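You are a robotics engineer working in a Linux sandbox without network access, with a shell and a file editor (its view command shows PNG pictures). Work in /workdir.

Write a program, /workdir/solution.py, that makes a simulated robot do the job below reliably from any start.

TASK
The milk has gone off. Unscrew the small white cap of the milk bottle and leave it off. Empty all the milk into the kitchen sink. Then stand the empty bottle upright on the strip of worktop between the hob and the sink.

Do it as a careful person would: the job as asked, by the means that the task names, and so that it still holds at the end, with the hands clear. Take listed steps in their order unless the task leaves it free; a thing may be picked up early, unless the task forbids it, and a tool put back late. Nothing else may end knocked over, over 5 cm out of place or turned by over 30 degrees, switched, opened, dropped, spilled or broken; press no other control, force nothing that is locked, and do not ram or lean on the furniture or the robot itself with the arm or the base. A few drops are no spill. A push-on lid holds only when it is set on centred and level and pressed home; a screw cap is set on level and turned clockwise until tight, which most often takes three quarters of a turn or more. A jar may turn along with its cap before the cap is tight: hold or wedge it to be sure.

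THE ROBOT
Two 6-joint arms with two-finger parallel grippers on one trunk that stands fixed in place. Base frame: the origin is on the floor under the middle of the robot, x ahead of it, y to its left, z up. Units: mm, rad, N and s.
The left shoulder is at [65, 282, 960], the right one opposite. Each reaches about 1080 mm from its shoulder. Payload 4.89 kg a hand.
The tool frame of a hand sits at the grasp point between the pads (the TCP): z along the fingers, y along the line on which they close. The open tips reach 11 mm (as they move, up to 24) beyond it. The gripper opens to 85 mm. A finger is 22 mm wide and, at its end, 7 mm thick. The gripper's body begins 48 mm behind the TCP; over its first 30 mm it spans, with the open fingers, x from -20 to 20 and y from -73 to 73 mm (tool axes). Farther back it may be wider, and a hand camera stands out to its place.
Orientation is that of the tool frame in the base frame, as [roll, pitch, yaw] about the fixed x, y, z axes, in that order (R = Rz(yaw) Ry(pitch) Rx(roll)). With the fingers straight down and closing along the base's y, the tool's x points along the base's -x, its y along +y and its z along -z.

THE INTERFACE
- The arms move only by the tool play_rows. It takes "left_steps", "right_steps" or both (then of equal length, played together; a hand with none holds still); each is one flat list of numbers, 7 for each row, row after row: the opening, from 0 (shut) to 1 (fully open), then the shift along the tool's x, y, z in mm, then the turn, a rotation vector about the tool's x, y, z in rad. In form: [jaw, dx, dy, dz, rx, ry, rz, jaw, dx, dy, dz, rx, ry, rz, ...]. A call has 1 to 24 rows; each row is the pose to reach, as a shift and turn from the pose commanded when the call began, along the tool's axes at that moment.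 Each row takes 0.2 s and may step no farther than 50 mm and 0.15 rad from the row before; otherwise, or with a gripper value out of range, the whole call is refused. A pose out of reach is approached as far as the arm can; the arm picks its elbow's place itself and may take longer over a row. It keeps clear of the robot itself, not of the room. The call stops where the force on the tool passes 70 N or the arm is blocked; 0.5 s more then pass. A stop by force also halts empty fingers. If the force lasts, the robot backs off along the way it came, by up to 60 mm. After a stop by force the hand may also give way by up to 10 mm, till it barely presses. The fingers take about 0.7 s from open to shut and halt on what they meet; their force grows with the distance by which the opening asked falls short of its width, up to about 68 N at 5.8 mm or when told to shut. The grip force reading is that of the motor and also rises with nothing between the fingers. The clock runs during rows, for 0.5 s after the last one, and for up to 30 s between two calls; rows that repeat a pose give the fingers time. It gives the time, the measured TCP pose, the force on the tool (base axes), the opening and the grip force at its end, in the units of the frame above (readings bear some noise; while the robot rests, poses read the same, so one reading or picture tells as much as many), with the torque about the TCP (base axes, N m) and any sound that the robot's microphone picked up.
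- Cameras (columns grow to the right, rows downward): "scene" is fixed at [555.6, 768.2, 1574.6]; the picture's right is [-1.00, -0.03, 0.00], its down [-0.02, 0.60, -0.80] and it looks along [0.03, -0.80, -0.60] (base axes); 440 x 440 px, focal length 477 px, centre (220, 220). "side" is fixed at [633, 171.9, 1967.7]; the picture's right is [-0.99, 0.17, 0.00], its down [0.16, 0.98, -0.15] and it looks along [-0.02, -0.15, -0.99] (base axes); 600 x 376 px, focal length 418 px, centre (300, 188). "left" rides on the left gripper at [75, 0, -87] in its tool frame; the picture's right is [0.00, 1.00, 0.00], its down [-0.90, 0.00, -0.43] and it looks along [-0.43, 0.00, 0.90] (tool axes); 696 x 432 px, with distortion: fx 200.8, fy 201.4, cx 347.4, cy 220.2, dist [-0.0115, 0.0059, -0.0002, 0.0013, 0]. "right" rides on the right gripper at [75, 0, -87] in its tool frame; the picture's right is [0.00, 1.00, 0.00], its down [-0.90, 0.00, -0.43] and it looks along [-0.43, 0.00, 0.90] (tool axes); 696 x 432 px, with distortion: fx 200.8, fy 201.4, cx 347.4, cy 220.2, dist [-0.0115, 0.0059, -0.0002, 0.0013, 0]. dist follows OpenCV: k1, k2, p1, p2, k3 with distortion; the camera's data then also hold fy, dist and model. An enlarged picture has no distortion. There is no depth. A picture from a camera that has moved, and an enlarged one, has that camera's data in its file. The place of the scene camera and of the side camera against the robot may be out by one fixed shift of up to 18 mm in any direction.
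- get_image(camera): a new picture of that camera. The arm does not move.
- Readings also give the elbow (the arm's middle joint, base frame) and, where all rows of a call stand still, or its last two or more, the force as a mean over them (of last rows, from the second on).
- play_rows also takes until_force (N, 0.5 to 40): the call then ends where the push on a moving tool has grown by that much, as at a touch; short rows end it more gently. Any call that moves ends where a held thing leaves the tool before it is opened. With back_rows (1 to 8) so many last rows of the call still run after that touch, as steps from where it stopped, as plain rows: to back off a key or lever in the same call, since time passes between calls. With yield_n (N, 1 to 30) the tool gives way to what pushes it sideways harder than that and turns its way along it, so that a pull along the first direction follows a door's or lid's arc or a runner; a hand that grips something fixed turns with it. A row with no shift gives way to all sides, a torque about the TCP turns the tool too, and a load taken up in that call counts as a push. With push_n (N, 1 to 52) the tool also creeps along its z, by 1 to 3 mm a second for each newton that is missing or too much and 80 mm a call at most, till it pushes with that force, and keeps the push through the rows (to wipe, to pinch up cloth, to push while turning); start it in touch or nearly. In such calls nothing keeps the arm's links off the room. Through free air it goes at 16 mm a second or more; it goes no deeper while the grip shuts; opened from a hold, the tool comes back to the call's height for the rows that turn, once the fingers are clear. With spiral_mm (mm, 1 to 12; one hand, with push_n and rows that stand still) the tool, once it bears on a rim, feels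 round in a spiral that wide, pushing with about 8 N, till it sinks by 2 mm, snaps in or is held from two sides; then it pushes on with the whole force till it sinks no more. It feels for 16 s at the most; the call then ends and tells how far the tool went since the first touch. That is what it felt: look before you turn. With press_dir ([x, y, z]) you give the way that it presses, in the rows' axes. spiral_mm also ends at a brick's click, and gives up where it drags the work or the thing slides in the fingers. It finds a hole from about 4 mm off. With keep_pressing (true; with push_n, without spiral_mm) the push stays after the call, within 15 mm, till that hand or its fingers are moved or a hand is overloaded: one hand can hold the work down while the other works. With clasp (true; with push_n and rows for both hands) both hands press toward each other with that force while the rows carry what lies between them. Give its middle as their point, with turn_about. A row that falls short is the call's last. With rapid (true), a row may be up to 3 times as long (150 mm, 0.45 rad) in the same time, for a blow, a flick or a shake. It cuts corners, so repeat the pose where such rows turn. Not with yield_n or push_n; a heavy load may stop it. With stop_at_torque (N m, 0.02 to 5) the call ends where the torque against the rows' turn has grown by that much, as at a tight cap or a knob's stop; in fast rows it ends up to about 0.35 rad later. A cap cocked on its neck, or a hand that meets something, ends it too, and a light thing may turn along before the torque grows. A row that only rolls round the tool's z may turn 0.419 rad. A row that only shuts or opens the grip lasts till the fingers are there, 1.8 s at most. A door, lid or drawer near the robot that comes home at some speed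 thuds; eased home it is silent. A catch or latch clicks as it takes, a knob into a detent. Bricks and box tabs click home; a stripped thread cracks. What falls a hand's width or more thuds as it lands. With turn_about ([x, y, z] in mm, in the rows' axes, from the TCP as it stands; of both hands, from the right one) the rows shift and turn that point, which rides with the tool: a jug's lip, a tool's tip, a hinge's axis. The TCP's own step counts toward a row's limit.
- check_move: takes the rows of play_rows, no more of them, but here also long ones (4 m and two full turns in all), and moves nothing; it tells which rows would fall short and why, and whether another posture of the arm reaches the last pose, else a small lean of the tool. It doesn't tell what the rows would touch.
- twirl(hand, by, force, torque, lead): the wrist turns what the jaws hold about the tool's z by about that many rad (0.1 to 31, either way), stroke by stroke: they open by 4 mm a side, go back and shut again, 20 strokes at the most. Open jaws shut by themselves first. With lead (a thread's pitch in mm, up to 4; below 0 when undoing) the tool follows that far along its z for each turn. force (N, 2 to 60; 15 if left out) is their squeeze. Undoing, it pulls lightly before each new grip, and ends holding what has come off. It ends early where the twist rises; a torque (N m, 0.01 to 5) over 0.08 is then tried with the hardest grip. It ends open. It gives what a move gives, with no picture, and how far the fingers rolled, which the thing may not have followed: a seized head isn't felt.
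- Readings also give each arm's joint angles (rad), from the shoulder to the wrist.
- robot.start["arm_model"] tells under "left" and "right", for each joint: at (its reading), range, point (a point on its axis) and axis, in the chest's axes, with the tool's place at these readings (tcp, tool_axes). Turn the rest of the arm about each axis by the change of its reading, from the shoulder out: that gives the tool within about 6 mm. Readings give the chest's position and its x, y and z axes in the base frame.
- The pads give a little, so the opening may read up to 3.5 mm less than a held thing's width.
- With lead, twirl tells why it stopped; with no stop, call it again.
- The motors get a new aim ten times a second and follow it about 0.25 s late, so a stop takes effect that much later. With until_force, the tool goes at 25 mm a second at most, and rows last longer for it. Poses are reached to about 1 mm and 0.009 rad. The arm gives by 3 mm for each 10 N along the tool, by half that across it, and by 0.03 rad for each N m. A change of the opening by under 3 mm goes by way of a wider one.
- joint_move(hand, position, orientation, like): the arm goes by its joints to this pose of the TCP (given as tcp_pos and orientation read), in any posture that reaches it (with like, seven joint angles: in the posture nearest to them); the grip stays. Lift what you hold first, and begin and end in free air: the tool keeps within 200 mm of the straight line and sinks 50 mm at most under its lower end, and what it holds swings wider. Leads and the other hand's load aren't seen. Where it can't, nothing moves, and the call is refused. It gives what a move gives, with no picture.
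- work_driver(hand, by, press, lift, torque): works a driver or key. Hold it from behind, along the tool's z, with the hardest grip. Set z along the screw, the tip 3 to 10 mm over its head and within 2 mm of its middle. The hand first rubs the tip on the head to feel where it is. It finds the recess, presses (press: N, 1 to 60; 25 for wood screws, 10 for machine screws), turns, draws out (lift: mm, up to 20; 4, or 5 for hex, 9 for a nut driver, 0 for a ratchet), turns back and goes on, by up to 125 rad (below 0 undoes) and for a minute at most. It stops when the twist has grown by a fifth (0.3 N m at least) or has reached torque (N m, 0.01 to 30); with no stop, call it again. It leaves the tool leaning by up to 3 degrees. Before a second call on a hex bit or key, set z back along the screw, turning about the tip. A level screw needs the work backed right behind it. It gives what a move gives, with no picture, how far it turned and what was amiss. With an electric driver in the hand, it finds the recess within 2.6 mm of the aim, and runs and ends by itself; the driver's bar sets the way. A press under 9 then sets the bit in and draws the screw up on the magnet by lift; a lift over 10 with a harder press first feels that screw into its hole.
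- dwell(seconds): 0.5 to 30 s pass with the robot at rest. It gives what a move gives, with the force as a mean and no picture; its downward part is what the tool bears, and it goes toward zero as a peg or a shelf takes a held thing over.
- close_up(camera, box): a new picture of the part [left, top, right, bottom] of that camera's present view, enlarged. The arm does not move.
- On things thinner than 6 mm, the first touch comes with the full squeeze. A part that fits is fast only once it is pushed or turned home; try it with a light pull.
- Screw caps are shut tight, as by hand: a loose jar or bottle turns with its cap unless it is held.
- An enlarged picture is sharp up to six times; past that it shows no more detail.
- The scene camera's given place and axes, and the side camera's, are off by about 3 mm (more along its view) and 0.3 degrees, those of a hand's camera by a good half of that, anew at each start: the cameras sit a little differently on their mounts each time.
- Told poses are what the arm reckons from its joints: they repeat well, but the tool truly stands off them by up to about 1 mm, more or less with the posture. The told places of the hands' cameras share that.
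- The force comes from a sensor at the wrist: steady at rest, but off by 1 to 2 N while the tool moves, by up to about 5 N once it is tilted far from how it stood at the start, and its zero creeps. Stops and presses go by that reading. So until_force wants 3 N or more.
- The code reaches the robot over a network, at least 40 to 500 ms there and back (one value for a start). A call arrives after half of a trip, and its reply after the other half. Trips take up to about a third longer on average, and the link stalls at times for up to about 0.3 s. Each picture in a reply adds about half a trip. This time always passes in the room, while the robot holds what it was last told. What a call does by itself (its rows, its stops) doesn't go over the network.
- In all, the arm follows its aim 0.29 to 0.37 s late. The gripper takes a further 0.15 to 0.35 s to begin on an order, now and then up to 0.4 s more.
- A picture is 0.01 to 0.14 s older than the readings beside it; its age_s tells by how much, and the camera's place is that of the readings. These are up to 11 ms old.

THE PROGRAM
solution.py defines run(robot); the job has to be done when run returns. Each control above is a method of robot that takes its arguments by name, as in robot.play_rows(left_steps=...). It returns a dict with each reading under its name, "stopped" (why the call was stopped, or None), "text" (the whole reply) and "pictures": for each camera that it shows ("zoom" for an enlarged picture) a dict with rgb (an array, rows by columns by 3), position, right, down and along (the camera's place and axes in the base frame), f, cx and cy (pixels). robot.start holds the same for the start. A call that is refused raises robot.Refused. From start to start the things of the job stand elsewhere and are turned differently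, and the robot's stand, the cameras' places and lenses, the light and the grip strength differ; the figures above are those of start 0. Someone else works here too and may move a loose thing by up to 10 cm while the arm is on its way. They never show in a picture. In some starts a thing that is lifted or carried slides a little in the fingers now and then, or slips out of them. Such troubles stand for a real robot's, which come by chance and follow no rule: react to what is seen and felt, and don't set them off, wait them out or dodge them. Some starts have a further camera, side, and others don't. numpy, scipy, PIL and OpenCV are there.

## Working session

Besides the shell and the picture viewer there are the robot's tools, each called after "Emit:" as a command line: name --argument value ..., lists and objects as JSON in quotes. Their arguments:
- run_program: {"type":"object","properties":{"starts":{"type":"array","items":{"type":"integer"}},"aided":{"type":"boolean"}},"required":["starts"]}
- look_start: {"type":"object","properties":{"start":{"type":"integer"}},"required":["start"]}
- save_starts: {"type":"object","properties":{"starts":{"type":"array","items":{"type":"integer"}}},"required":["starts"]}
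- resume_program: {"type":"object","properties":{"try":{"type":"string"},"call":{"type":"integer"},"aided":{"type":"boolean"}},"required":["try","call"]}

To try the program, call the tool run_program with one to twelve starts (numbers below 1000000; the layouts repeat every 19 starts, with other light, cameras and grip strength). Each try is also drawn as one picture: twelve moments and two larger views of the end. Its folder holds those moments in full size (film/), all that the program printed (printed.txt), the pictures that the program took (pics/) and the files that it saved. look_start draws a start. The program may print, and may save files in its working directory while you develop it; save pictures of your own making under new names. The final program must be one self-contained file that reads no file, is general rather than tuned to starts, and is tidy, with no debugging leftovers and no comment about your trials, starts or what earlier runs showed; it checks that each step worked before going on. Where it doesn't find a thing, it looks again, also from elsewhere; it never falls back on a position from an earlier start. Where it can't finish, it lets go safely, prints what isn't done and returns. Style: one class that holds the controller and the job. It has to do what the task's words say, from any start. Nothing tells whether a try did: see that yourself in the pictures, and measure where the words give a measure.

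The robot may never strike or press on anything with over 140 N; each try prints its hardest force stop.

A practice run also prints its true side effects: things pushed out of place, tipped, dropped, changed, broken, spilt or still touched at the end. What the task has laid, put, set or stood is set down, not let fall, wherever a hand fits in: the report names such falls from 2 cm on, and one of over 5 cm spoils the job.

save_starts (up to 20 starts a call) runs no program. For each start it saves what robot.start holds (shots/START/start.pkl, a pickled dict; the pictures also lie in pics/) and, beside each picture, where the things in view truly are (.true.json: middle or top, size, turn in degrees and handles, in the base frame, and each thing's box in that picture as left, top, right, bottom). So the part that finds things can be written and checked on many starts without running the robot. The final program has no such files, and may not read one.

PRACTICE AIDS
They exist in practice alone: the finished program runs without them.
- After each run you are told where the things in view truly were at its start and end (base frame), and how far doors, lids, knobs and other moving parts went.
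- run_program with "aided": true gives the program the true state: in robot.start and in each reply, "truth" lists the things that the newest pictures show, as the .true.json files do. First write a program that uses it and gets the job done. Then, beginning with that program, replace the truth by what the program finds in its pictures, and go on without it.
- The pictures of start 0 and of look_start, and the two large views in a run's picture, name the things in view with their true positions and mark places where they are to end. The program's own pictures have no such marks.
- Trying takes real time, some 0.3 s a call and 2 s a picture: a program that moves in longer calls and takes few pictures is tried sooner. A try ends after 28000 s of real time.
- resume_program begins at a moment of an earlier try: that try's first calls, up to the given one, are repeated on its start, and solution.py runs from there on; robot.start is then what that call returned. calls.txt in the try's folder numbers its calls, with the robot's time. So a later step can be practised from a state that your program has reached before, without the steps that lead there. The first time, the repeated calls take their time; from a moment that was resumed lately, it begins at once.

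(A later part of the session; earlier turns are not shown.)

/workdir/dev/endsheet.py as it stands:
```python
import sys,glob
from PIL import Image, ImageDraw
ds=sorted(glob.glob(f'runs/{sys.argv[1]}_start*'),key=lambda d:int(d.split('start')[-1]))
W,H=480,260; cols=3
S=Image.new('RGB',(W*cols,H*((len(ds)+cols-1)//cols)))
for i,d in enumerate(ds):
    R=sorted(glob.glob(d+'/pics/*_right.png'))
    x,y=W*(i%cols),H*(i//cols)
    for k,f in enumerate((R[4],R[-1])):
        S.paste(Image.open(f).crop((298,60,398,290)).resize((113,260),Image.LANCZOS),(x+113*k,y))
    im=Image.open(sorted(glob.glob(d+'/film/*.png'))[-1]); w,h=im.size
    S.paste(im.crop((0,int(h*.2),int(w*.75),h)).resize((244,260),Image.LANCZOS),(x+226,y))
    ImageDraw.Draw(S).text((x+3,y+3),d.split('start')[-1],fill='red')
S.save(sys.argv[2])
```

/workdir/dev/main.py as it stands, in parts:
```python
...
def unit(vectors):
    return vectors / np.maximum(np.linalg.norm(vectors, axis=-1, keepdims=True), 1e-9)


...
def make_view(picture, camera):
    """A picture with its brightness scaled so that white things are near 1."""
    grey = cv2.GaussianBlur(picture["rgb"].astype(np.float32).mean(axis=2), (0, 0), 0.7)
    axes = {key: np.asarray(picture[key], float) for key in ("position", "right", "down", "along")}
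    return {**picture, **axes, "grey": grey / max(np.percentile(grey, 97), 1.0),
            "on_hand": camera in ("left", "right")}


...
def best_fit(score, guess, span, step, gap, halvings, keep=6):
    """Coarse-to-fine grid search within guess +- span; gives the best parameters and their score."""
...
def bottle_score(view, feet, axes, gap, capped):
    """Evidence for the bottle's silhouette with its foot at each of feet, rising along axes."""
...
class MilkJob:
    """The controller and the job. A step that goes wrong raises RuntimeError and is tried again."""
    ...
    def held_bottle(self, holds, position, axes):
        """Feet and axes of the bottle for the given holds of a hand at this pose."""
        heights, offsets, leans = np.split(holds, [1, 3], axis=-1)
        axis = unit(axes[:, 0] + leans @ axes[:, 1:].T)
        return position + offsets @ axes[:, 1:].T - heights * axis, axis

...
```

Emit:
run_program --starts '[219,220,221,222,223,224,225,226,227,228]'

```text
start 219: the program ran to its end; ended at 233 s after 84 calls; force stops 0; side effects: none; picture: runs/020_start219/film.png
truly, at the start (base frame, mm): milk bottle middle [674.0, 327.0, 1020.0], turned -112.0 degrees; sink bowl middle [837.0, -90.0, 752.0], turned -90.0 degrees; worktop by the hob top [730.0, 300.0, 910.0], turned -90.0 degrees; milk bottle cap middle [674.0, 327.0, 1126.0], turned -112.0 degrees; back hob knob middle [660.0, 495.0, 920.0], turned to 240.0 degrees (shut 240.0, open 0.0)
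truly, at the end (base frame, mm): milk bottle middle [712.0, 289.0, 1020.0], turned -112.0 degrees; sink bowl middle [837.0, -90.0, 752.0], turned -90.0 degrees; worktop by the hob top [730.0, 300.0, 910.0], turned -90.0 degrees; milk bottle cap middle [574.0, 494.0, 917.0], turned 115.0 degrees; back hob knob middle [660.0, 495.0, 920.0], turned to 240.0 degrees (shut 240.0, open 0.0); serving spoon middle [999.0, 155.0, 1031.0], turned -90.0 degrees; program dial middle [544.0, 517.0, 762.0], turned to 0.0 degrees (shut 0.0, open 315.0); skimmer middle [1026.0, 187.0, 1038.0], turned -69.0 degrees; garlic bulb middle [1017.0, 266.0, 934.0], turned -90.0 degrees; utensil holder middle [1038.0, 155.0, 980.0], turned -90.0 degrees; front hob knob middle [660.0, 595.0, 920.0], turned to 240.0 degrees (shut 240.0, open 0.0)
truly, parts that move: back hob knob turns from 240 (shut) to 0 (open) degrees: 240 at the start, 240 to 240 on the way, 240 at the end; fan slider slides from 0 (shut) to 36 (open) mm: 0 at the start, 0 to 0 on the way, 0 at the end; program dial turns from 0 (shut) to 315 (open) degrees: 0 at the start, 0 to 0 on the way, 0 at the end; front hob knob turns from 240 (shut) to 0 (open) degrees: 240 at the start, 240 to 240 on the way, 240 at the end; oven door turns from 0 (shut) to 88 (open) degrees: -0 at the start, -0 to -0 on the way, -0 at the end; kitchen tap spout turns from 0 (shut) to 60 (open) degrees: 0 at the start, 0 to 0 on the way, 0 at the end; kitchen tap lever turns from 0 (shut) to 40 (open) degrees: 0 at the start, 0 to 0 on the way, 0 at the end
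Done.

start 220: the program ran to its end; ended at 249 s after 87 calls; force stops 0; side effects: none; picture: runs/020_start220/film.png
truly, at the start (base frame, mm): milk bottle middle [733.0, 265.0, 1020.0], turned 50.0 degrees; sink bowl middle [886.0, -190.0, 752.0], turned -90.0 degrees; worktop by the hob top [780.0, 200.0, 910.0], turned -90.0 degrees; milk bottle cap middle [733.0, 265.0, 1126.0], turned 50.0 degrees; back hob knob middle [710.0, 395.0, 920.0], turned to 240.0 degrees (shut 240.0, open 0.0)
truly, at the end (base frame, mm): milk bottle middle [759.0, 183.0, 1020.0], turned 49.0 degrees; sink bowl middle [886.0, -190.0, 752.0], turned -90.0 degrees; worktop by the hob top [780.0, 200.0, 910.0], turned -90.0 degrees; milk bottle cap middle [622.0, 389.0, 917.0], turned -81.0 degrees; back hob knob middle [710.0, 395.0, 920.0], turned to 240.0 degrees (shut 240.0, open 0.0); serving spoon middle [1049.0, 55.0, 1031.0], turned -90.0 degrees; program dial middle [594.0, 417.0, 762.0], turned to 0.0 degrees (shut 0.0, open 315.0); front hob knob middle [710.0, 495.0, 920.0], turned to 240.0 degrees (shut 240.0, open 0.0); skimmer middle [1076.0, 86.0, 1038.0], turned -70.0 degrees
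truly, parts that move: back hob knob turns from 240 (shut) to 0 (open) degrees: 240 at the start, 240 to 240 on the way, 240 at the end; fan slider slides from 0 (shut) to 36 (open) mm: 0 at the start, 0 to 0 on the way, 0 at the end; program dial turns from 0 (shut) to 315 (open) degrees: 0 at the start, 0 to 0 on the way, 0 at the end; front hob knob turns from 240 (shut) to 0 (open) degrees: 240 at the start, 240 to 240 on the way, 240 at the end; washer power button slides from 0 (shut) to 2 (open) mm: -0 at the start, -0 to -0 on the way, -0 at the end; oven door turns from 0 (shut) to 88 (open) degrees: -0 at the start, -0 to -0 on the way, -0 at the end; kitchen tap spout turns from 0 (shut) to 60 (open) degrees: 0 at the start, 0 to 0 on the way, 0 at the end; kitchen tap lever turns from 0 (shut) to 40 (open) degrees: 0 at the start, 0 to 0 on the way, 0 at the end
Done.

start 221: the program ran to its end; ended at 218 s after 83 calls; force stops 0; side effects: none; picture: runs/020_start221/film.png
truly, at the start (base frame, mm): milk bottle middle [701.0, 228.0, 1020.0], turned 33.0 degrees; sink bowl middle [886.0, -190.0, 752.0], turned -90.0 degrees; worktop by the hob top [780.0, 200.0, 910.0], turned -90.0 degrees; milk bottle cap middle [701.0, 228.0, 1126.0], turned 33.0 degrees; kitchen window handle middle [275.0, 628.0, 1280.0], turned to 90.0 degrees (shut 0.0, open 90.0)
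truly, at the end (base frame, mm): milk bottle middle [758.0, 190.0, 1020.0], turned 41.0 degrees; sink bowl middle [886.0, -190.0, 752.0], turned -90.0 degrees; worktop by the hob top [780.0, 200.0, 910.0], turned -90.0 degrees; milk bottle cap middle [621.0, 395.0, 917.0], turned -106.0 degrees; back hob knob middle [710.0, 395.0, 920.0], turned to 240.0 degrees (shut 240.0, open 0.0); serving spoon middle [1049.0, 55.0, 1031.0], turned -90.0 degrees; program dial middle [594.0, 417.0, 762.0], turned to 0.0 degrees (shut 0.0, open 315.0); front hob knob middle [710.0, 495.0, 920.0], turned to 240.0 degrees (shut 240.0, open 0.0); skimmer middle [1076.0, 86.0, 1038.0], turned -70.0 degrees
truly, parts that move: kitchen window handle turns from 0 (shut) to 90 (open) degrees: 90 at the start, 90 to 90 on the way, 90 at the end; back hob knob turns from 240 (shut) to 0 (open) degrees: 240 at the start, 240 to 240 on the way, 240 at the end; fan slider slides from 0 (shut) to 36 (open) mm: 0 at the start, 0 to 0 on the way, 0 at the end; program dial turns from 0 (shut) to 315 (open) degrees: 0 at the start, 0 to 0 on the way, 0 at the end; washer start button slides from 0 (shut) to 2 (open) mm: -0 at the start, -0 to -0 on the way, -0 at the end; washer power button slides from 0 (shut) to 2 (open) mm: -0 at the start, -0 to -0 on the way, -0 at the end; front hob knob turns from 240 (shut) to 0 (open) degrees: 240 at the start, 240 to 240 on the way, 240 at the end; oven door turns from 0 (shut) to 88 (open) degrees: -0 at the start, -0 to -0 on the way, -0 at the end
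Done.

start 222: the program ran to its end; ended at 227 s after 83 calls; force stops 0; side effects: none; picture: runs/020_start222/film.png
truly, at the start (base frame, mm): milk bottle middle [730.0, 216.0, 1020.0], turned 51.0 degrees; sink bowl middle [886.0, -190.0, 752.0], turned -90.0 degrees; worktop by the hob top [780.0, 200.0, 910.0], turned -90.0 degrees; milk bottle cap middle [730.0, 216.0, 1126.0], turned 51.0 degrees
truly, at the end (base frame, mm): milk bottle middle [756.0, 190.0, 1020.0], turned 51.0 degrees; sink bowl middle [886.0, -190.0, 752.0], turned -90.0 degrees; worktop by the hob top [780.0, 200.0, 910.0], turned -90.0 degrees; milk bottle cap middle [617.0, 392.0, 917.0], turned -85.0 degrees; back hob knob middle [710.0, 395.0, 920.0], turned to 240.0 degrees (shut 240.0, open 0.0); serving spoon middle [1049.0, 55.0, 1031.0], turned -90.0 degrees; program dial middle [594.0, 417.0, 762.0], turned to 0.0 degrees (shut 0.0, open 315.0); front hob knob middle [710.0, 495.0, 920.0], turned to 240.0 degrees (shut 240.0, open 0.0)
truly, parts that move: back hob knob turns from 240 (shut) to 0 (open) degrees: 240 at the start, 240 to 240 on the way, 240 at the end; fan slider slides from 0 (shut) to 36 (open) mm: 0 at the start, 0 to 0 on the way, 0 at the end; washer start button slides from 0 (shut) to 2 (open) mm: -0 at the start, -0 to -0 on the way, -0 at the end; program dial turns from 0 (shut) to 315 (open) degrees: 0 at the start, 0 to 0 on the way, 0 at the end; washer power button slides from 0 (shut) to 2 (open) mm: -0 at the start, -0 to -0 on the way, -0 at the end; front hob knob turns from 240 (shut) to 0 (open) degrees: 240 at the start, 240 to 240 on the way, 240 at the end; oven door turns from 0 (shut) to 88 (open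) degrees: -0 at the start, -0 to -0 on the way, -0 at the end; kitchen tap spout turns from 0 (shut) to 60 (open) degrees: 0 at the start, 0 to 0 on the way, 0 at the end
Done.

start 223: the program ran to its end; ended at 226 s after 83 calls; force stops 0; side effects: none; picture: runs/020_start223/film.png
truly, at the start (base frame, mm): milk bottle middle [729.0, 253.0, 1020.0], turned 139.0 degrees; sink bowl middle [886.0, -140.0, 752.0], turned -90.0 degrees; worktop by the hob top [780.0, 250.0, 910.0], turned -90.0 degrees; milk bottle cap middle [729.0, 253.0, 1126.0], turned 139.0 degrees; back hob knob middle [710.0, 445.0, 920.0], turned to 240.0 degrees (shut 240.0, open 0.0)
truly, at the end (base frame, mm): milk bottle middle [755.0, 237.0, 1020.0], turned 144.0 degrees; sink bowl middle [886.0, -140.0, 752.0], turned -90.0 degrees; worktop by the hob top [780.0, 250.0, 910.0], turned -90.0 degrees; milk bottle cap middle [620.0, 436.0, 917.0], turned -1.0 degrees; back hob knob middle [710.0, 445.0, 920.0], turned to 240.0 degrees (shut 240.0, open 0.0); serving spoon middle [1049.0, 105.0, 1031.0], turned -90.0 degrees; front hob knob middle [710.0, 545.0, 920.0], turned to 240.0 degrees (shut 240.0, open 0.0); skimmer middle [1076.0, 136.0, 1038.0], turned -70.0 degrees
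truly, parts that move: back hob knob turns from 240 (shut) to 0 (open) degrees: 240 at the start, 240 to 240 on the way, 240 at the end; fan slider slides from 0 (shut) to 36 (open) mm: 0 at the start, 0 to 0 on the way, 0 at the end; washer start button slides from 0 (shut) to 2 (open) mm: -0 at the start, -0 to -0 on the way, -0 at the end; washer power button slides from 0 (shut) to 2 (open) mm: -0 at the start, -0 to -0 on the way, -0 at the end; program dial turns from 0 (shut) to 315 (open) degrees: 0 at the start, 0 to 0 on the way, 0 at the end; front hob knob turns from 240 (shut) to 0 (open) degrees: 240 at the start, 240 to 240 on the way, 240 at the end; oven door turns from 0 (shut) to 88 (open) degrees: -0 at the start, -0 to -0 on the way, -0 at the end; kitchen tap spout turns from 0 (shut) to 60 (open) degrees: 0 at the start, 0 to 0 on the way, 0 at the end
Done.

start 224: the program ran to its end; ended at 221 s after 81 calls; force stops 0; side effects: none; picture: runs/020_start224/film.png
truly, at the start (base frame, mm): milk bottle middle [737.0, 222.0, 1020.0], turned 161.0 degrees; sink bowl middle [886.0, -90.0, 752.0], turned -90.0 degrees; worktop by the hob top [780.0, 300.0, 910.0], turned -90.0 degrees; milk bottle cap middle [737.0, 222.0, 1126.0], turned 161.0 degrees
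truly, at the end (base frame, mm): milk bottle middle [760.0, 290.0, 1020.0], turned 161.0 degrees; sink bowl middle [886.0, -90.0, 752.0], turned -90.0 degrees; worktop by the hob top [780.0, 300.0, 910.0], turned -90.0 degrees; milk bottle cap middle [623.0, 491.0, 917.0], turned 21.0 degrees; back hob knob middle [710.0, 495.0, 920.0], turned to 240.0 degrees (shut 240.0, open 0.0); serving spoon middle [1049.0, 155.0, 1031.0], turned -90.0 degrees; program dial middle [594.0, 517.0, 762.0], turned to 0.0 degrees (shut 0.0, open 315.0); skimmer middle [1076.0, 186.0, 1038.0], turned -70.0 degrees; front hob knob middle [710.0, 595.0, 920.0], turned to 240.0 degrees (shut 240.0, open 0.0); garlic bulb middle [1067.0, 265.0, 934.0], turned -90.0 degrees; utensil holder middle [1088.0, 155.0, 980.0], turned -90.0 degrees
truly, parts that move: back hob knob turns from 240 (shut) to 0 (open) degrees: 240 at the start, 240 to 240 on the way, 240 at the end; fan slider slides from 0 (shut) to 36 (open) mm: 0 at the start, 0 to 0 on the way, 0 at the end; front hob knob turns from 240 (shut) to 0 (open) degrees: 240 at the start, 240 to 240 on the way, 240 at the end; program dial turns from 0 (shut) to 315 (open) degrees: 0 at the start, 0 to 0 on the way, 0 at the end; oven door turns from 0 (shut) to 88 (open) degrees: -0 at the start, -0 to -0 on the way, -0 at the end; kitchen tap spout turns from 0 (shut) to 60 (open) degrees: 0 at the start, 0 to 0 on the way, 0 at the end; kitchen tap lever turns from 0 (shut) to 40 (open) degrees: 0 at the start, 0 to 0 on the way, 0 at the end
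Done.

start 225: the program ran to its end; ended at 208 s after 81 calls; force stops 0; side effects: none; picture: runs/020_start225/film.png
truly, at the start (base frame, mm): milk bottle middle [764.0, 152.0, 1020.0], turned -69.0 degrees; sink bowl middle [936.0, -190.0, 752.0], turned -90.0 degrees; worktop by the hob top [830.0, 200.0, 910.0], turned -90.0 degrees; kitchen window handle middle [325.0, 628.0, 1280.0], turned to 90.0 degrees (shut 0.0, open 90.0); milk bottle cap middle [764.0, 152.0, 1126.0], turned -69.0 degrees
truly, at the end (base frame, mm): milk bottle middle [807.0, 185.0, 1020.0], turned -69.0 degrees; sink bowl middle [936.0, -190.0, 752.0], turned -90.0 degrees; worktop by the hob top [830.0, 200.0, 910.0], turned -90.0 degrees; milk bottle cap middle [669.0, 388.0, 917.0], turned 151.0 degrees; back hob knob middle [760.0, 395.0, 920.0], turned to 240.0 degrees (shut 240.0, open 0.0); serving spoon middle [1099.0, 55.0, 1031.0], turned -90.0 degrees; program dial middle [644.0, 417.0, 762.0], turned to 0.0 degrees (shut 0.0, open 315.0); front hob knob middle [760.0, 495.0, 920.0], turned to 240.0 degrees (shut 240.0, open 0.0)
truly, parts that move: kitchen window handle turns from 0 (shut) to 90 (open) degrees: 90 at the start, 90 to 90 on the way, 90 at the end; back hob knob turns from 240 (shut) to 0 (open) degrees: 240 at the start, 240 to 240 on the way, 240 at the end; fan slider slides from 0 (shut) to 36 (open) mm: 0 at the start, 0 to 0 on the way, 0 at the end; washer start button slides from 0 (shut) to 2 (open) mm: -0 at the start, -0 to -0 on the way, -0 at the end; program dial turns from 0 (shut) to 315 (open) degrees: 0 at the start, 0 to 0 on the way, 0 at the end; front hob knob turns from 240 (shut) to 0 (open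) degrees: 240 at the start, 240 to 240 on the way, 240 at the end; oven door turns from 0 (shut) to 88 (open) degrees: -0 at the start, -0 to -0 on the way, -0 at the end; kitchen tap spout turns from 0 (shut) to 60 (open) degrees: 0 at the start, 0 to 0 on the way, 0 at the end
Done.

start 226: the program ran to its end; ended at 207 s after 81 calls; force stops 0; side effects: none; picture: runs/020_start226/film.png
truly, at the start (base frame, mm): milk bottle middle [677.0, 212.0, 1020.0], turned -103.0 degrees; sink bowl middle [836.0, -140.0, 752.0], turned -90.0 degrees; worktop by the hob top [730.0, 250.0, 910.0], turned -90.0 degrees; milk bottle cap middle [677.0, 212.0, 1126.0], turned -103.0 degrees; back hob knob middle [660.0, 445.0, 920.0], turned to 240.0 degrees (shut 240.0, open 0.0); oven cloth middle [771.0, 642.0, 1165.0], its own corners [[690.0, 641.0, 1111.0], [836.0, 635.0, 1103.0], [845.0, 650.0, 1118.0], [706.0, 643.0, 1108.0]], 12% lying open; front hob knob middle [660.0, 545.0, 920.0], turned to 240.0 degrees (shut 240.0, open 0.0)
truly, at the end (base frame, mm): milk bottle middle [708.0, 237.0, 1020.0], turned -99.0 degrees; sink bowl middle [836.0, -140.0, 752.0], turned -90.0 degrees; worktop by the hob top [730.0, 250.0, 910.0], turned -90.0 degrees; milk bottle cap middle [573.0, 438.0, 917.0], turned 115.0 degrees; back hob knob middle [660.0, 445.0, 920.0], turned to 240.0 degrees (shut 240.0, open 0.0); serving spoon middle [999.0, 105.0, 1031.0], turned -90.0 degrees; skimmer middle [1026.0, 136.0, 1038.0], turned -70.0 degrees; front hob knob middle [660.0, 545.0, 920.0], turned to 240.0 degrees (shut 240.0, open 0.0); garlic bulb middle [1017.0, 215.0, 934.0], turned -90.0 degrees
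truly, parts that move: back hob knob turns from 240 (shut) to 0 (open) degrees: 240 at the start, 240 to 240 on the way, 240 at the end; front hob knob turns from 240 (shut) to 0 (open) degrees: 240 at the start, 240 to 240 on the way, 240 at the end; fan slider slides from 0 (shut) to 36 (open) mm: 0 at the start, 0 to 0 on the way, 0 at the end; washer start button slides from 0 (shut) to 2 (open) mm: -0 at the start, -0 to -0 on the way, -0 at the end; program dial turns from 0 (shut) to 315 (open) degrees: 0 at the start, 0 to 0 on the way, 0 at the end; oven door turns from 0 (shut) to 88 (open) degrees: -0 at the start, -0 to -0 on the way, -0 at the end; kitchen tap spout turns from 0 (shut) to 60 (open) degrees: 0 at the start, 0 to 0 on the way, 0 at the end; kitchen tap lever turns from 0 (shut) to 40 (open) degrees: 0 at the start, 0 to 0 on the way, 0 at the end
Done.

start 227: the program ran to its end; ended at 215 s after 83 calls; force stops 0; side effects: none; picture: runs/020_start227/film.png
truly, at the start (base frame, mm): milk bottle middle [732.0, 229.0, 1020.0], turned -81.0 degrees; sink bowl middle [886.0, -190.0, 752.0], turned -90.0 degrees; worktop by the hob top [780.0, 200.0, 910.0], turned -90.0 degrees; milk bottle cap middle [732.0, 229.0, 1126.0], turned -81.0 degrees; kitchen window handle middle [275.0, 628.0, 1280.0], turned to 90.0 degrees (shut 0.0, open 90.0); back hob knob middle [710.0, 395.0, 920.0], turned to 240.0 degrees (shut 240.0, open 0.0); front hob knob middle [710.0, 495.0, 920.0], turned to 240.0 degrees (shut 240.0, open 0.0)
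truly, at the end (base frame, mm): milk bottle middle [756.0, 191.0, 1020.0], turned -78.0 degrees; sink bowl middle [886.0, -190.0, 752.0], turned -90.0 degrees; worktop by the hob top [780.0, 200.0, 910.0], turned -90.0 degrees; milk bottle cap middle [618.0, 393.0, 917.0], turned 149.0 degrees; back hob knob middle [710.0, 395.0, 920.0], turned to 240.0 degrees (shut 240.0, open 0.0); serving spoon middle [1049.0, 55.0, 1031.0], turned -90.0 degrees; program dial middle [594.0, 417.0, 762.0], turned to 0.0 degrees (shut 0.0, open 315.0); front hob knob middle [710.0, 495.0, 920.0], turned to 240.0 degrees (shut 240.0, open 0.0)
truly, parts that move: kitchen window handle turns from 0 (shut) to 90 (open) degrees: 90 at the start, 90 to 90 on the way, 90 at the end; back hob knob turns from 240 (shut) to 0 (open) degrees: 240 at the start, 240 to 240 on the way, 240 at the end; front hob knob turns from 240 (shut) to 0 (open) degrees: 240 at the start, 240 to 240 on the way, 240 at the end; fan slider slides from 0 (shut) to 36 (open) mm: 0 at the start, 0 to 0 on the way, 0 at the end; program dial turns from 0 (shut) to 315 (open) degrees: 0 at the start, 0 to 0 on the way, 0 at the end; washer power button slides from 0 (shut) to 2 (open) mm: -0 at the start, -0 to -0 on the way, -0 at the end; oven door turns from 0 (shut) to 88 (open) degrees: -0 at the start, -0 to -0 on the way, -0 at the end; kitchen tap spout turns from 0 (shut) to 60 (open) degrees: 0 at the start, 0 to 0 on the way, 0 at the end
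Done.

start 228: the program ran to its end; ended at 223 s after 84 calls; force stops 0; side effects: none; picture: runs/020_start228/film.png
truly, at the start (base frame, mm): milk bottle middle [677.0, 290.0, 1020.0], turned -26.0 degrees; sink bowl middle [836.0, -140.0, 752.0], turned -90.0 degrees; worktop by the hob top [730.0, 250.0, 910.0], turned -90.0 degrees; milk bottle cap middle [677.0, 290.0, 1126.0], turned -26.0 degrees; back hob knob middle [660.0, 445.0, 920.0], turned to 240.0 degrees (shut 240.0, open 0.0)
truly, at the end (base frame, mm): milk bottle middle [707.0, 239.0, 1020.0], turned -27.0 degrees; sink bowl middle [836.0, -140.0, 752.0], turned -90.0 degrees; worktop by the hob top [730.0, 250.0, 910.0], turned -90.0 degrees; milk bottle cap middle [571.0, 439.0, 917.0], turned -162.0 degrees; back hob knob middle [660.0, 445.0, 920.0], turned to 240.0 degrees (shut 240.0, open 0.0); serving spoon middle [999.0, 105.0, 1031.0], turned -90.0 degrees; program dial middle [544.0, 467.0, 762.0], turned to 0.0 degrees (shut 0.0, open 315.0); skimmer middle [1026.0, 136.0, 1038.0], turned -70.0 degrees; front hob knob middle [660.0, 545.0, 920.0], turned to 240.0 degrees (shut 240.0, open 0.0)
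truly, parts that move: back hob knob turns from 240 (shut) to 0 (open) degrees: 240 at the start, 240 to 240 on the way, 240 at the end; fan slider slides from 0 (shut) to 36 (open) mm: 0 at the start, 0 to 0 on the way, 0 at the end; program dial turns from 0 (shut) to 315 (open) degrees: 0 at the start, 0 to 0 on the way, 0 at the end; front hob knob turns from 240 (shut) to 0 (open) degrees: 240 at the start, 240 to 240 on the way, 240 at the end; washer power button slides from 0 (shut) to 2 (open) mm: -0 at the start, -0 to -0 on the way, -0 at the end; oven door turns from 0 (shut) to 88 (open) degrees: -0 at the start, -0 to -0 on the way, -0 at the end; kitchen tap spout turns from 0 (shut) to 60 (open) degrees: 0 at the start, 0 to 0 on the way, 0 at the end; kitchen tap lever turns from 0 (shut) to 40 (open) degrees: 0 at the start, 0 to 0 on the way, 0 at the end
Done.
```

```bash
cd /workdir && python dev/endsheet.py 019 dev/end019.png && python dev/endsheet.py 020 dev/end020.png && python - <<'EOF'
import glob,json,re,numpy as np
for d in sorted(glob.glob('runs/019_start*')+glob.glob('runs/020_start*')):
    c=''.join({'play_rows':'p','get_image':'i','dwell':'d','twirl':'T','joint_move':'j','check_move':'c'}[l.split()[3]] for l in open(d+'/calls.txt'))
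    print(d[-3:],open(d+'/printed.txt').read().strip(),c)
EOF
```

```text
210 Done. pipjiipipipipipipidpicpdppppTpppppppppipipipipipipipippipiddpipipipipidpipipippdpppi
211 Done. pipjiipipipipipipidpicpdppppTpppppppppipipipipipipipippipidddpipipipipidpipipipdpppi
212 Done. pipjiipipipipipipidpicpdppppTpppppppppipdpppidpipipipipipipipipipippipidddpipipipipidpipipipdpppi
213 Done. pipjiipipipipipipidpicpdppppTpppppppppipipipipipipippipidddpipipipipidpipipipdpppi
214 Done. pipjiipipipipipipidpicpdppppTpppppppppipipipipipipipippipidddpipipipipidpipipipdpppi
215 Done. pipjiipipipipipipidpicpdppppTpppppppppipipipipipipippipiddpipipipipidpipipipdpppi
216 Done. pipjiipipipipipipidpicpdppppTpppppppppipdpppipidpipipipipipipipipipippipiddpipipipipidpipipipdpppi
217 Done. pipjiipipipipipipidpicpdppppTpppppppppipipipipipipippipiddpipipipipidpipipippdpppi
218 Done. pipjiipipipipipipidpicpdppppTpppppppppipipipipipipippipidddpipipipipidpipipdpppi
219 Done. pipjiipipipipipipidpicpdppppTpppppppppipipipipipipipippipiddpipipipipidpipipippdpppi
220 Done. pipjiipipipipipipidpicpdppppTpppppppppipipipipipipipipippipidddpipipipipidpipipippdpppi
221 Done. pipjiipipipipipipidpicpdppppTpppppppppipipipipipipipippipiddpipipipipidpipipipdpppi
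222 Done. pipjiipipipipipipidpicpdppppTpppppppppipipipipipipipippipiddpipipipipidpipipipdpppi
223 Done. pipjiipipipipipipidpicpdppppTpppppppppipipipipipipipippipiddpipipipipidpipipipdpppi
224 Done. pipjiipipipipipipidpicpdppppTpppppppppipipipipipipippipiddpipipipipidpipipipdpppi
225 Done. pipjiipipipipipipidpicpdppppTpppppppppipipipipipipippipiddpipipipipidpipipipdpppi
226 Done. pipjiipipipipipipidpicpdppppTpppppppppipipipipipipippipiddpipipipipidpipipipdpppi
227 Done. pipjiipipipipipipidpicpdppppTpppppppppipipipipipipipippipiddpipipipipidpipipipdpppi
228 Done. pipjiipipipipipipidpicpdppppTpppppppppipipipipipipipippipidddpipipipipidpipipipdpppi
```

View /workdir/dev/end019.png

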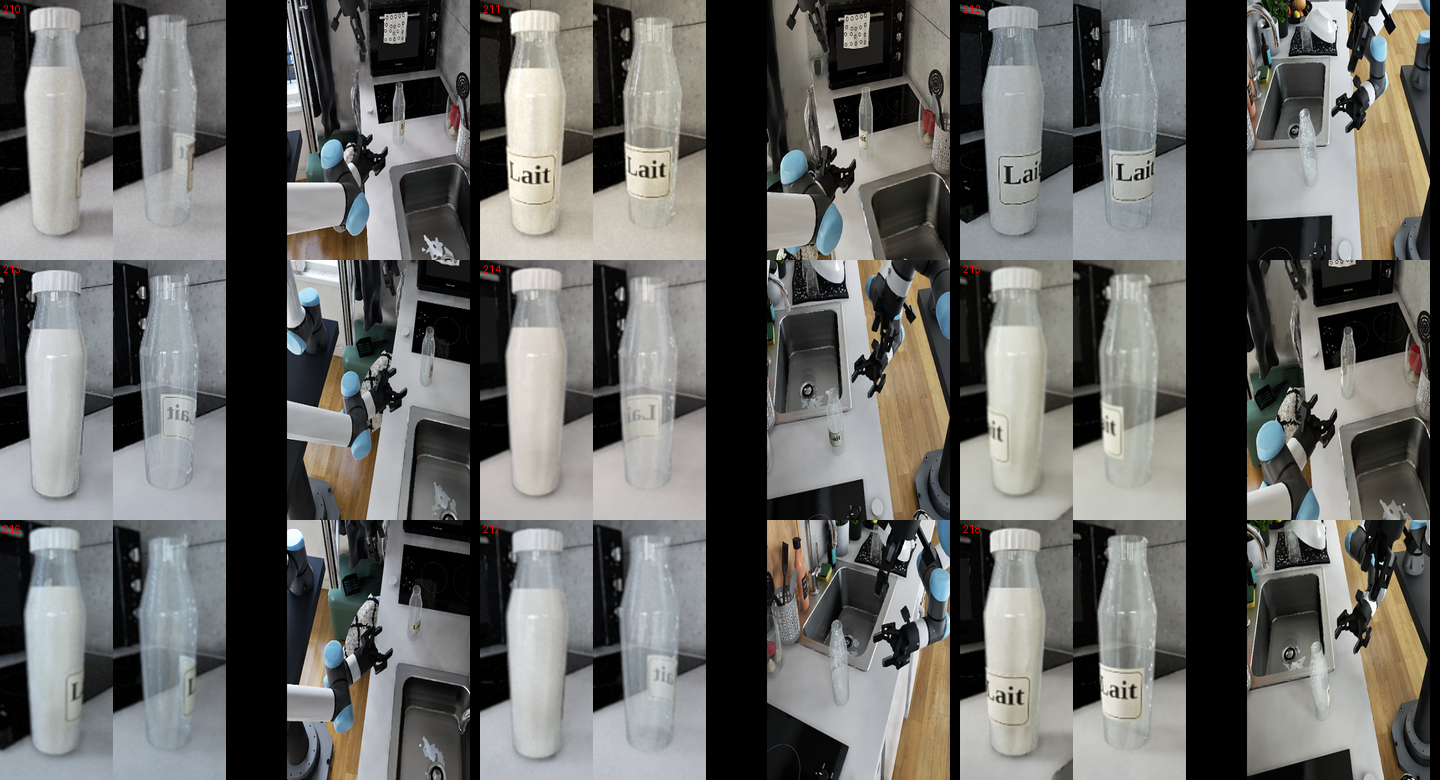

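View /workdir/dev/end020.png

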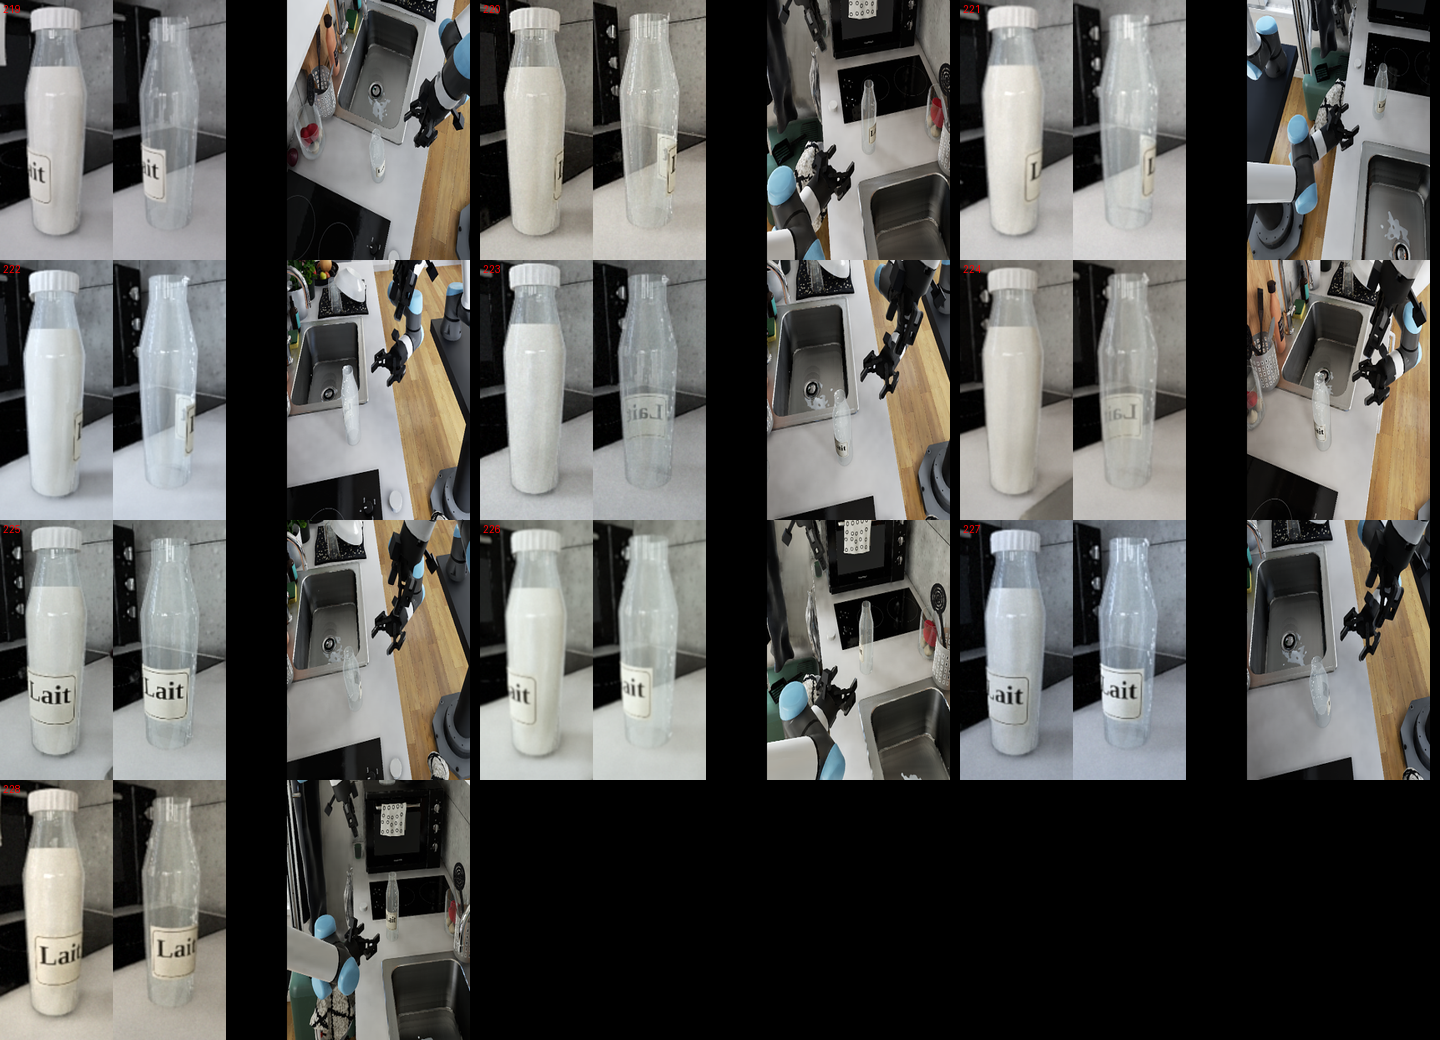

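```bash
cd /workdir/dev && cat > t_slips.py <<'EOF'
import glob,json
from PIL import Image
from main import *
from multiprocessing import Pool
def load(f):
    j=json.load(open(f[:-4]+'.json')); j['rgb']=np.array(Image.open(f).convert('RGB')); return make_view(j,'right')
def one(d):
    F=sorted(glob.glob(d+'/pics/*_right.png'))
    out=[]
    for k,f in enumerate(F[8:-1]):
        v=load(f)
        C=np.column_stack([v['right'],v['down'],v['along']]); Ct=np.column_stack([[0,1,0],unit(np.array([-.902,0,-.431])),unit(np.array([-.431,0,.902]))])
        A=C@Ct.T; pos=v['position']-A@[75,0,-87]
        h,s=best_fit(lambda h,g: bottle_score(v,*MilkJob.held_bottle(None,h,pos,A),g,k==0),np.array([108,0,0,0,0.]),[32,4,8,0,0],[4,1,2,.02,.04],1,1)
        out.append('%d'%h[0] if s>.27 else '?')
    return d[-3:]+' '+' '.join(out)
with Pool(2) as P: print('\n'.join(P.map(one,sorted(glob.glob('../runs/019_start*')+glob.glob('../runs/020_start*')))))
EOF
python t_slips.py; cd ..; cmp solution.py dev/main.py && cmp solution.py runs/020_start228/solution.py && echo same; grep -n "#" solution.py | cut -c1-150
```

```text
210 98 98 98 98 98 100 100 100 100 100 100 100 98 100 98 100 100 100 100
211 100 100 100 100 100 100 100 100 100 100 100 100 100 100 98 100 100 100 100
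212 100 136 102 102 102 102 102 102 102 102 104 102 102 102 102 102 102 102 102 102 102 102 102
213 100 100 100 100 100 100 100 100 100 100 100 100 100 100 100 100 100 100
214 100 100 100 100 100 100 100 100 100 100 100 100 100 98 100 100 100 100 100
215 100 100 98 98 98 98 98 98 100 98 98 98 98 98 98 98 98 98
216 100 136 106 98 98 98 98 98 100 98 98 98 98 98 98 98 98 96 100 100 100 100 100 100
217 100 100 100 100 100 100 100 100 100 100 98 100 100 100 100 100 100 100
218 100 100 100 100 100 100 100 100 100 100 100 100 100 98 98 98 98
219 100 102 100 100 100 100 100 100 100 100 100 100 100 100 100 100 100 100 100
220 100 100 100 100 100 100 100 98 100 100 98 100 100 100 100 100 100 100 100 100
221 100 100 100 100 100 100 100 100 100 100 100 100 100 100 100 100 100 100 100
222 100 100 100 100 100 100 100 98 100 100 100 98 100 100 98 100 100 100 100
223 100 100 100 100 98 100 100 100 100 100 100 98 98 98 98 98 98 98 98
224 100 100 100 98 100 98 98 98 98 100 100 98 100 98 100 100 100 100
225 102 100 102 102 100 100 100 100 100 100 102 100 100 100 100 100 100 100
226 100 100 100 100 100 100 100 100 100 100 100 100 100 100 100 100 100 100
227 102 102 102 102 102 102 102 102 102 102 102 100 100 100 100 102 100 102 102
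228 102 102 102 100 102 100 100 100 100 100 102 102 100 100 100 102 102 100 100
same
16:# Sizes of the things; pairs are (front to back, left to right).
23:# How they are handled.
24:GRIP_AT = 100.0           # height of the grip on the bottle
25:CAP_GRIP = 4.0            # TCP over the cap's top; the finger tips then just cover its side
26:CLEARANCE = 30.0          # of the carried bottle over the worktop
27:POUR_HEADING = 0.5        # of the right hand, from the kitchen's back direction
28:FIRST_FLOW, LAST_FLOW, LAST_DROPS = 1.0, 1.95, 2.65    # tilts of the bottle
29:EMPTY_WEIGHT = 3.2        # the most that the bottle weighs without milk
31:# The part of the room that is searched for the hob (x, y, z, yaw), and the least scores that count as found.
177:        self.corner = self.yaw = None    # the kitchen's frame: the hob's front corner nearest the sink
178:        self.bowl = None                 # the middle of the sink bowl in that frame
179:        self.heading = None              # of the right hand when it takes the bottle
180:        self.foot = None                 # where the bottle was last seen standing
181:        self.hold = None                 # the bottle in the hand: grip height, then offsets and leans along y and z
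182:        self.free_force = 0.0            # upward force on the empty right hand
185:    # ---- Arms
238:    # ---- The kitchen
308:    # ---- Finding and taking the bottle
407:    # ---- Carrying the bottle
508:    # ---- The cap
530:        if abs(self.width("left") - 2 * NECK_RADIUS + 1) < 3:    # the bare neck: the cap is off already
539:            self.call("twirl", hand="left", by=1, force=40, torque=0.3, lead=3)    # a turn back frees a cocked cap
578:    # ---- Pouring and standing the bottle
642:    # ---- The job
```

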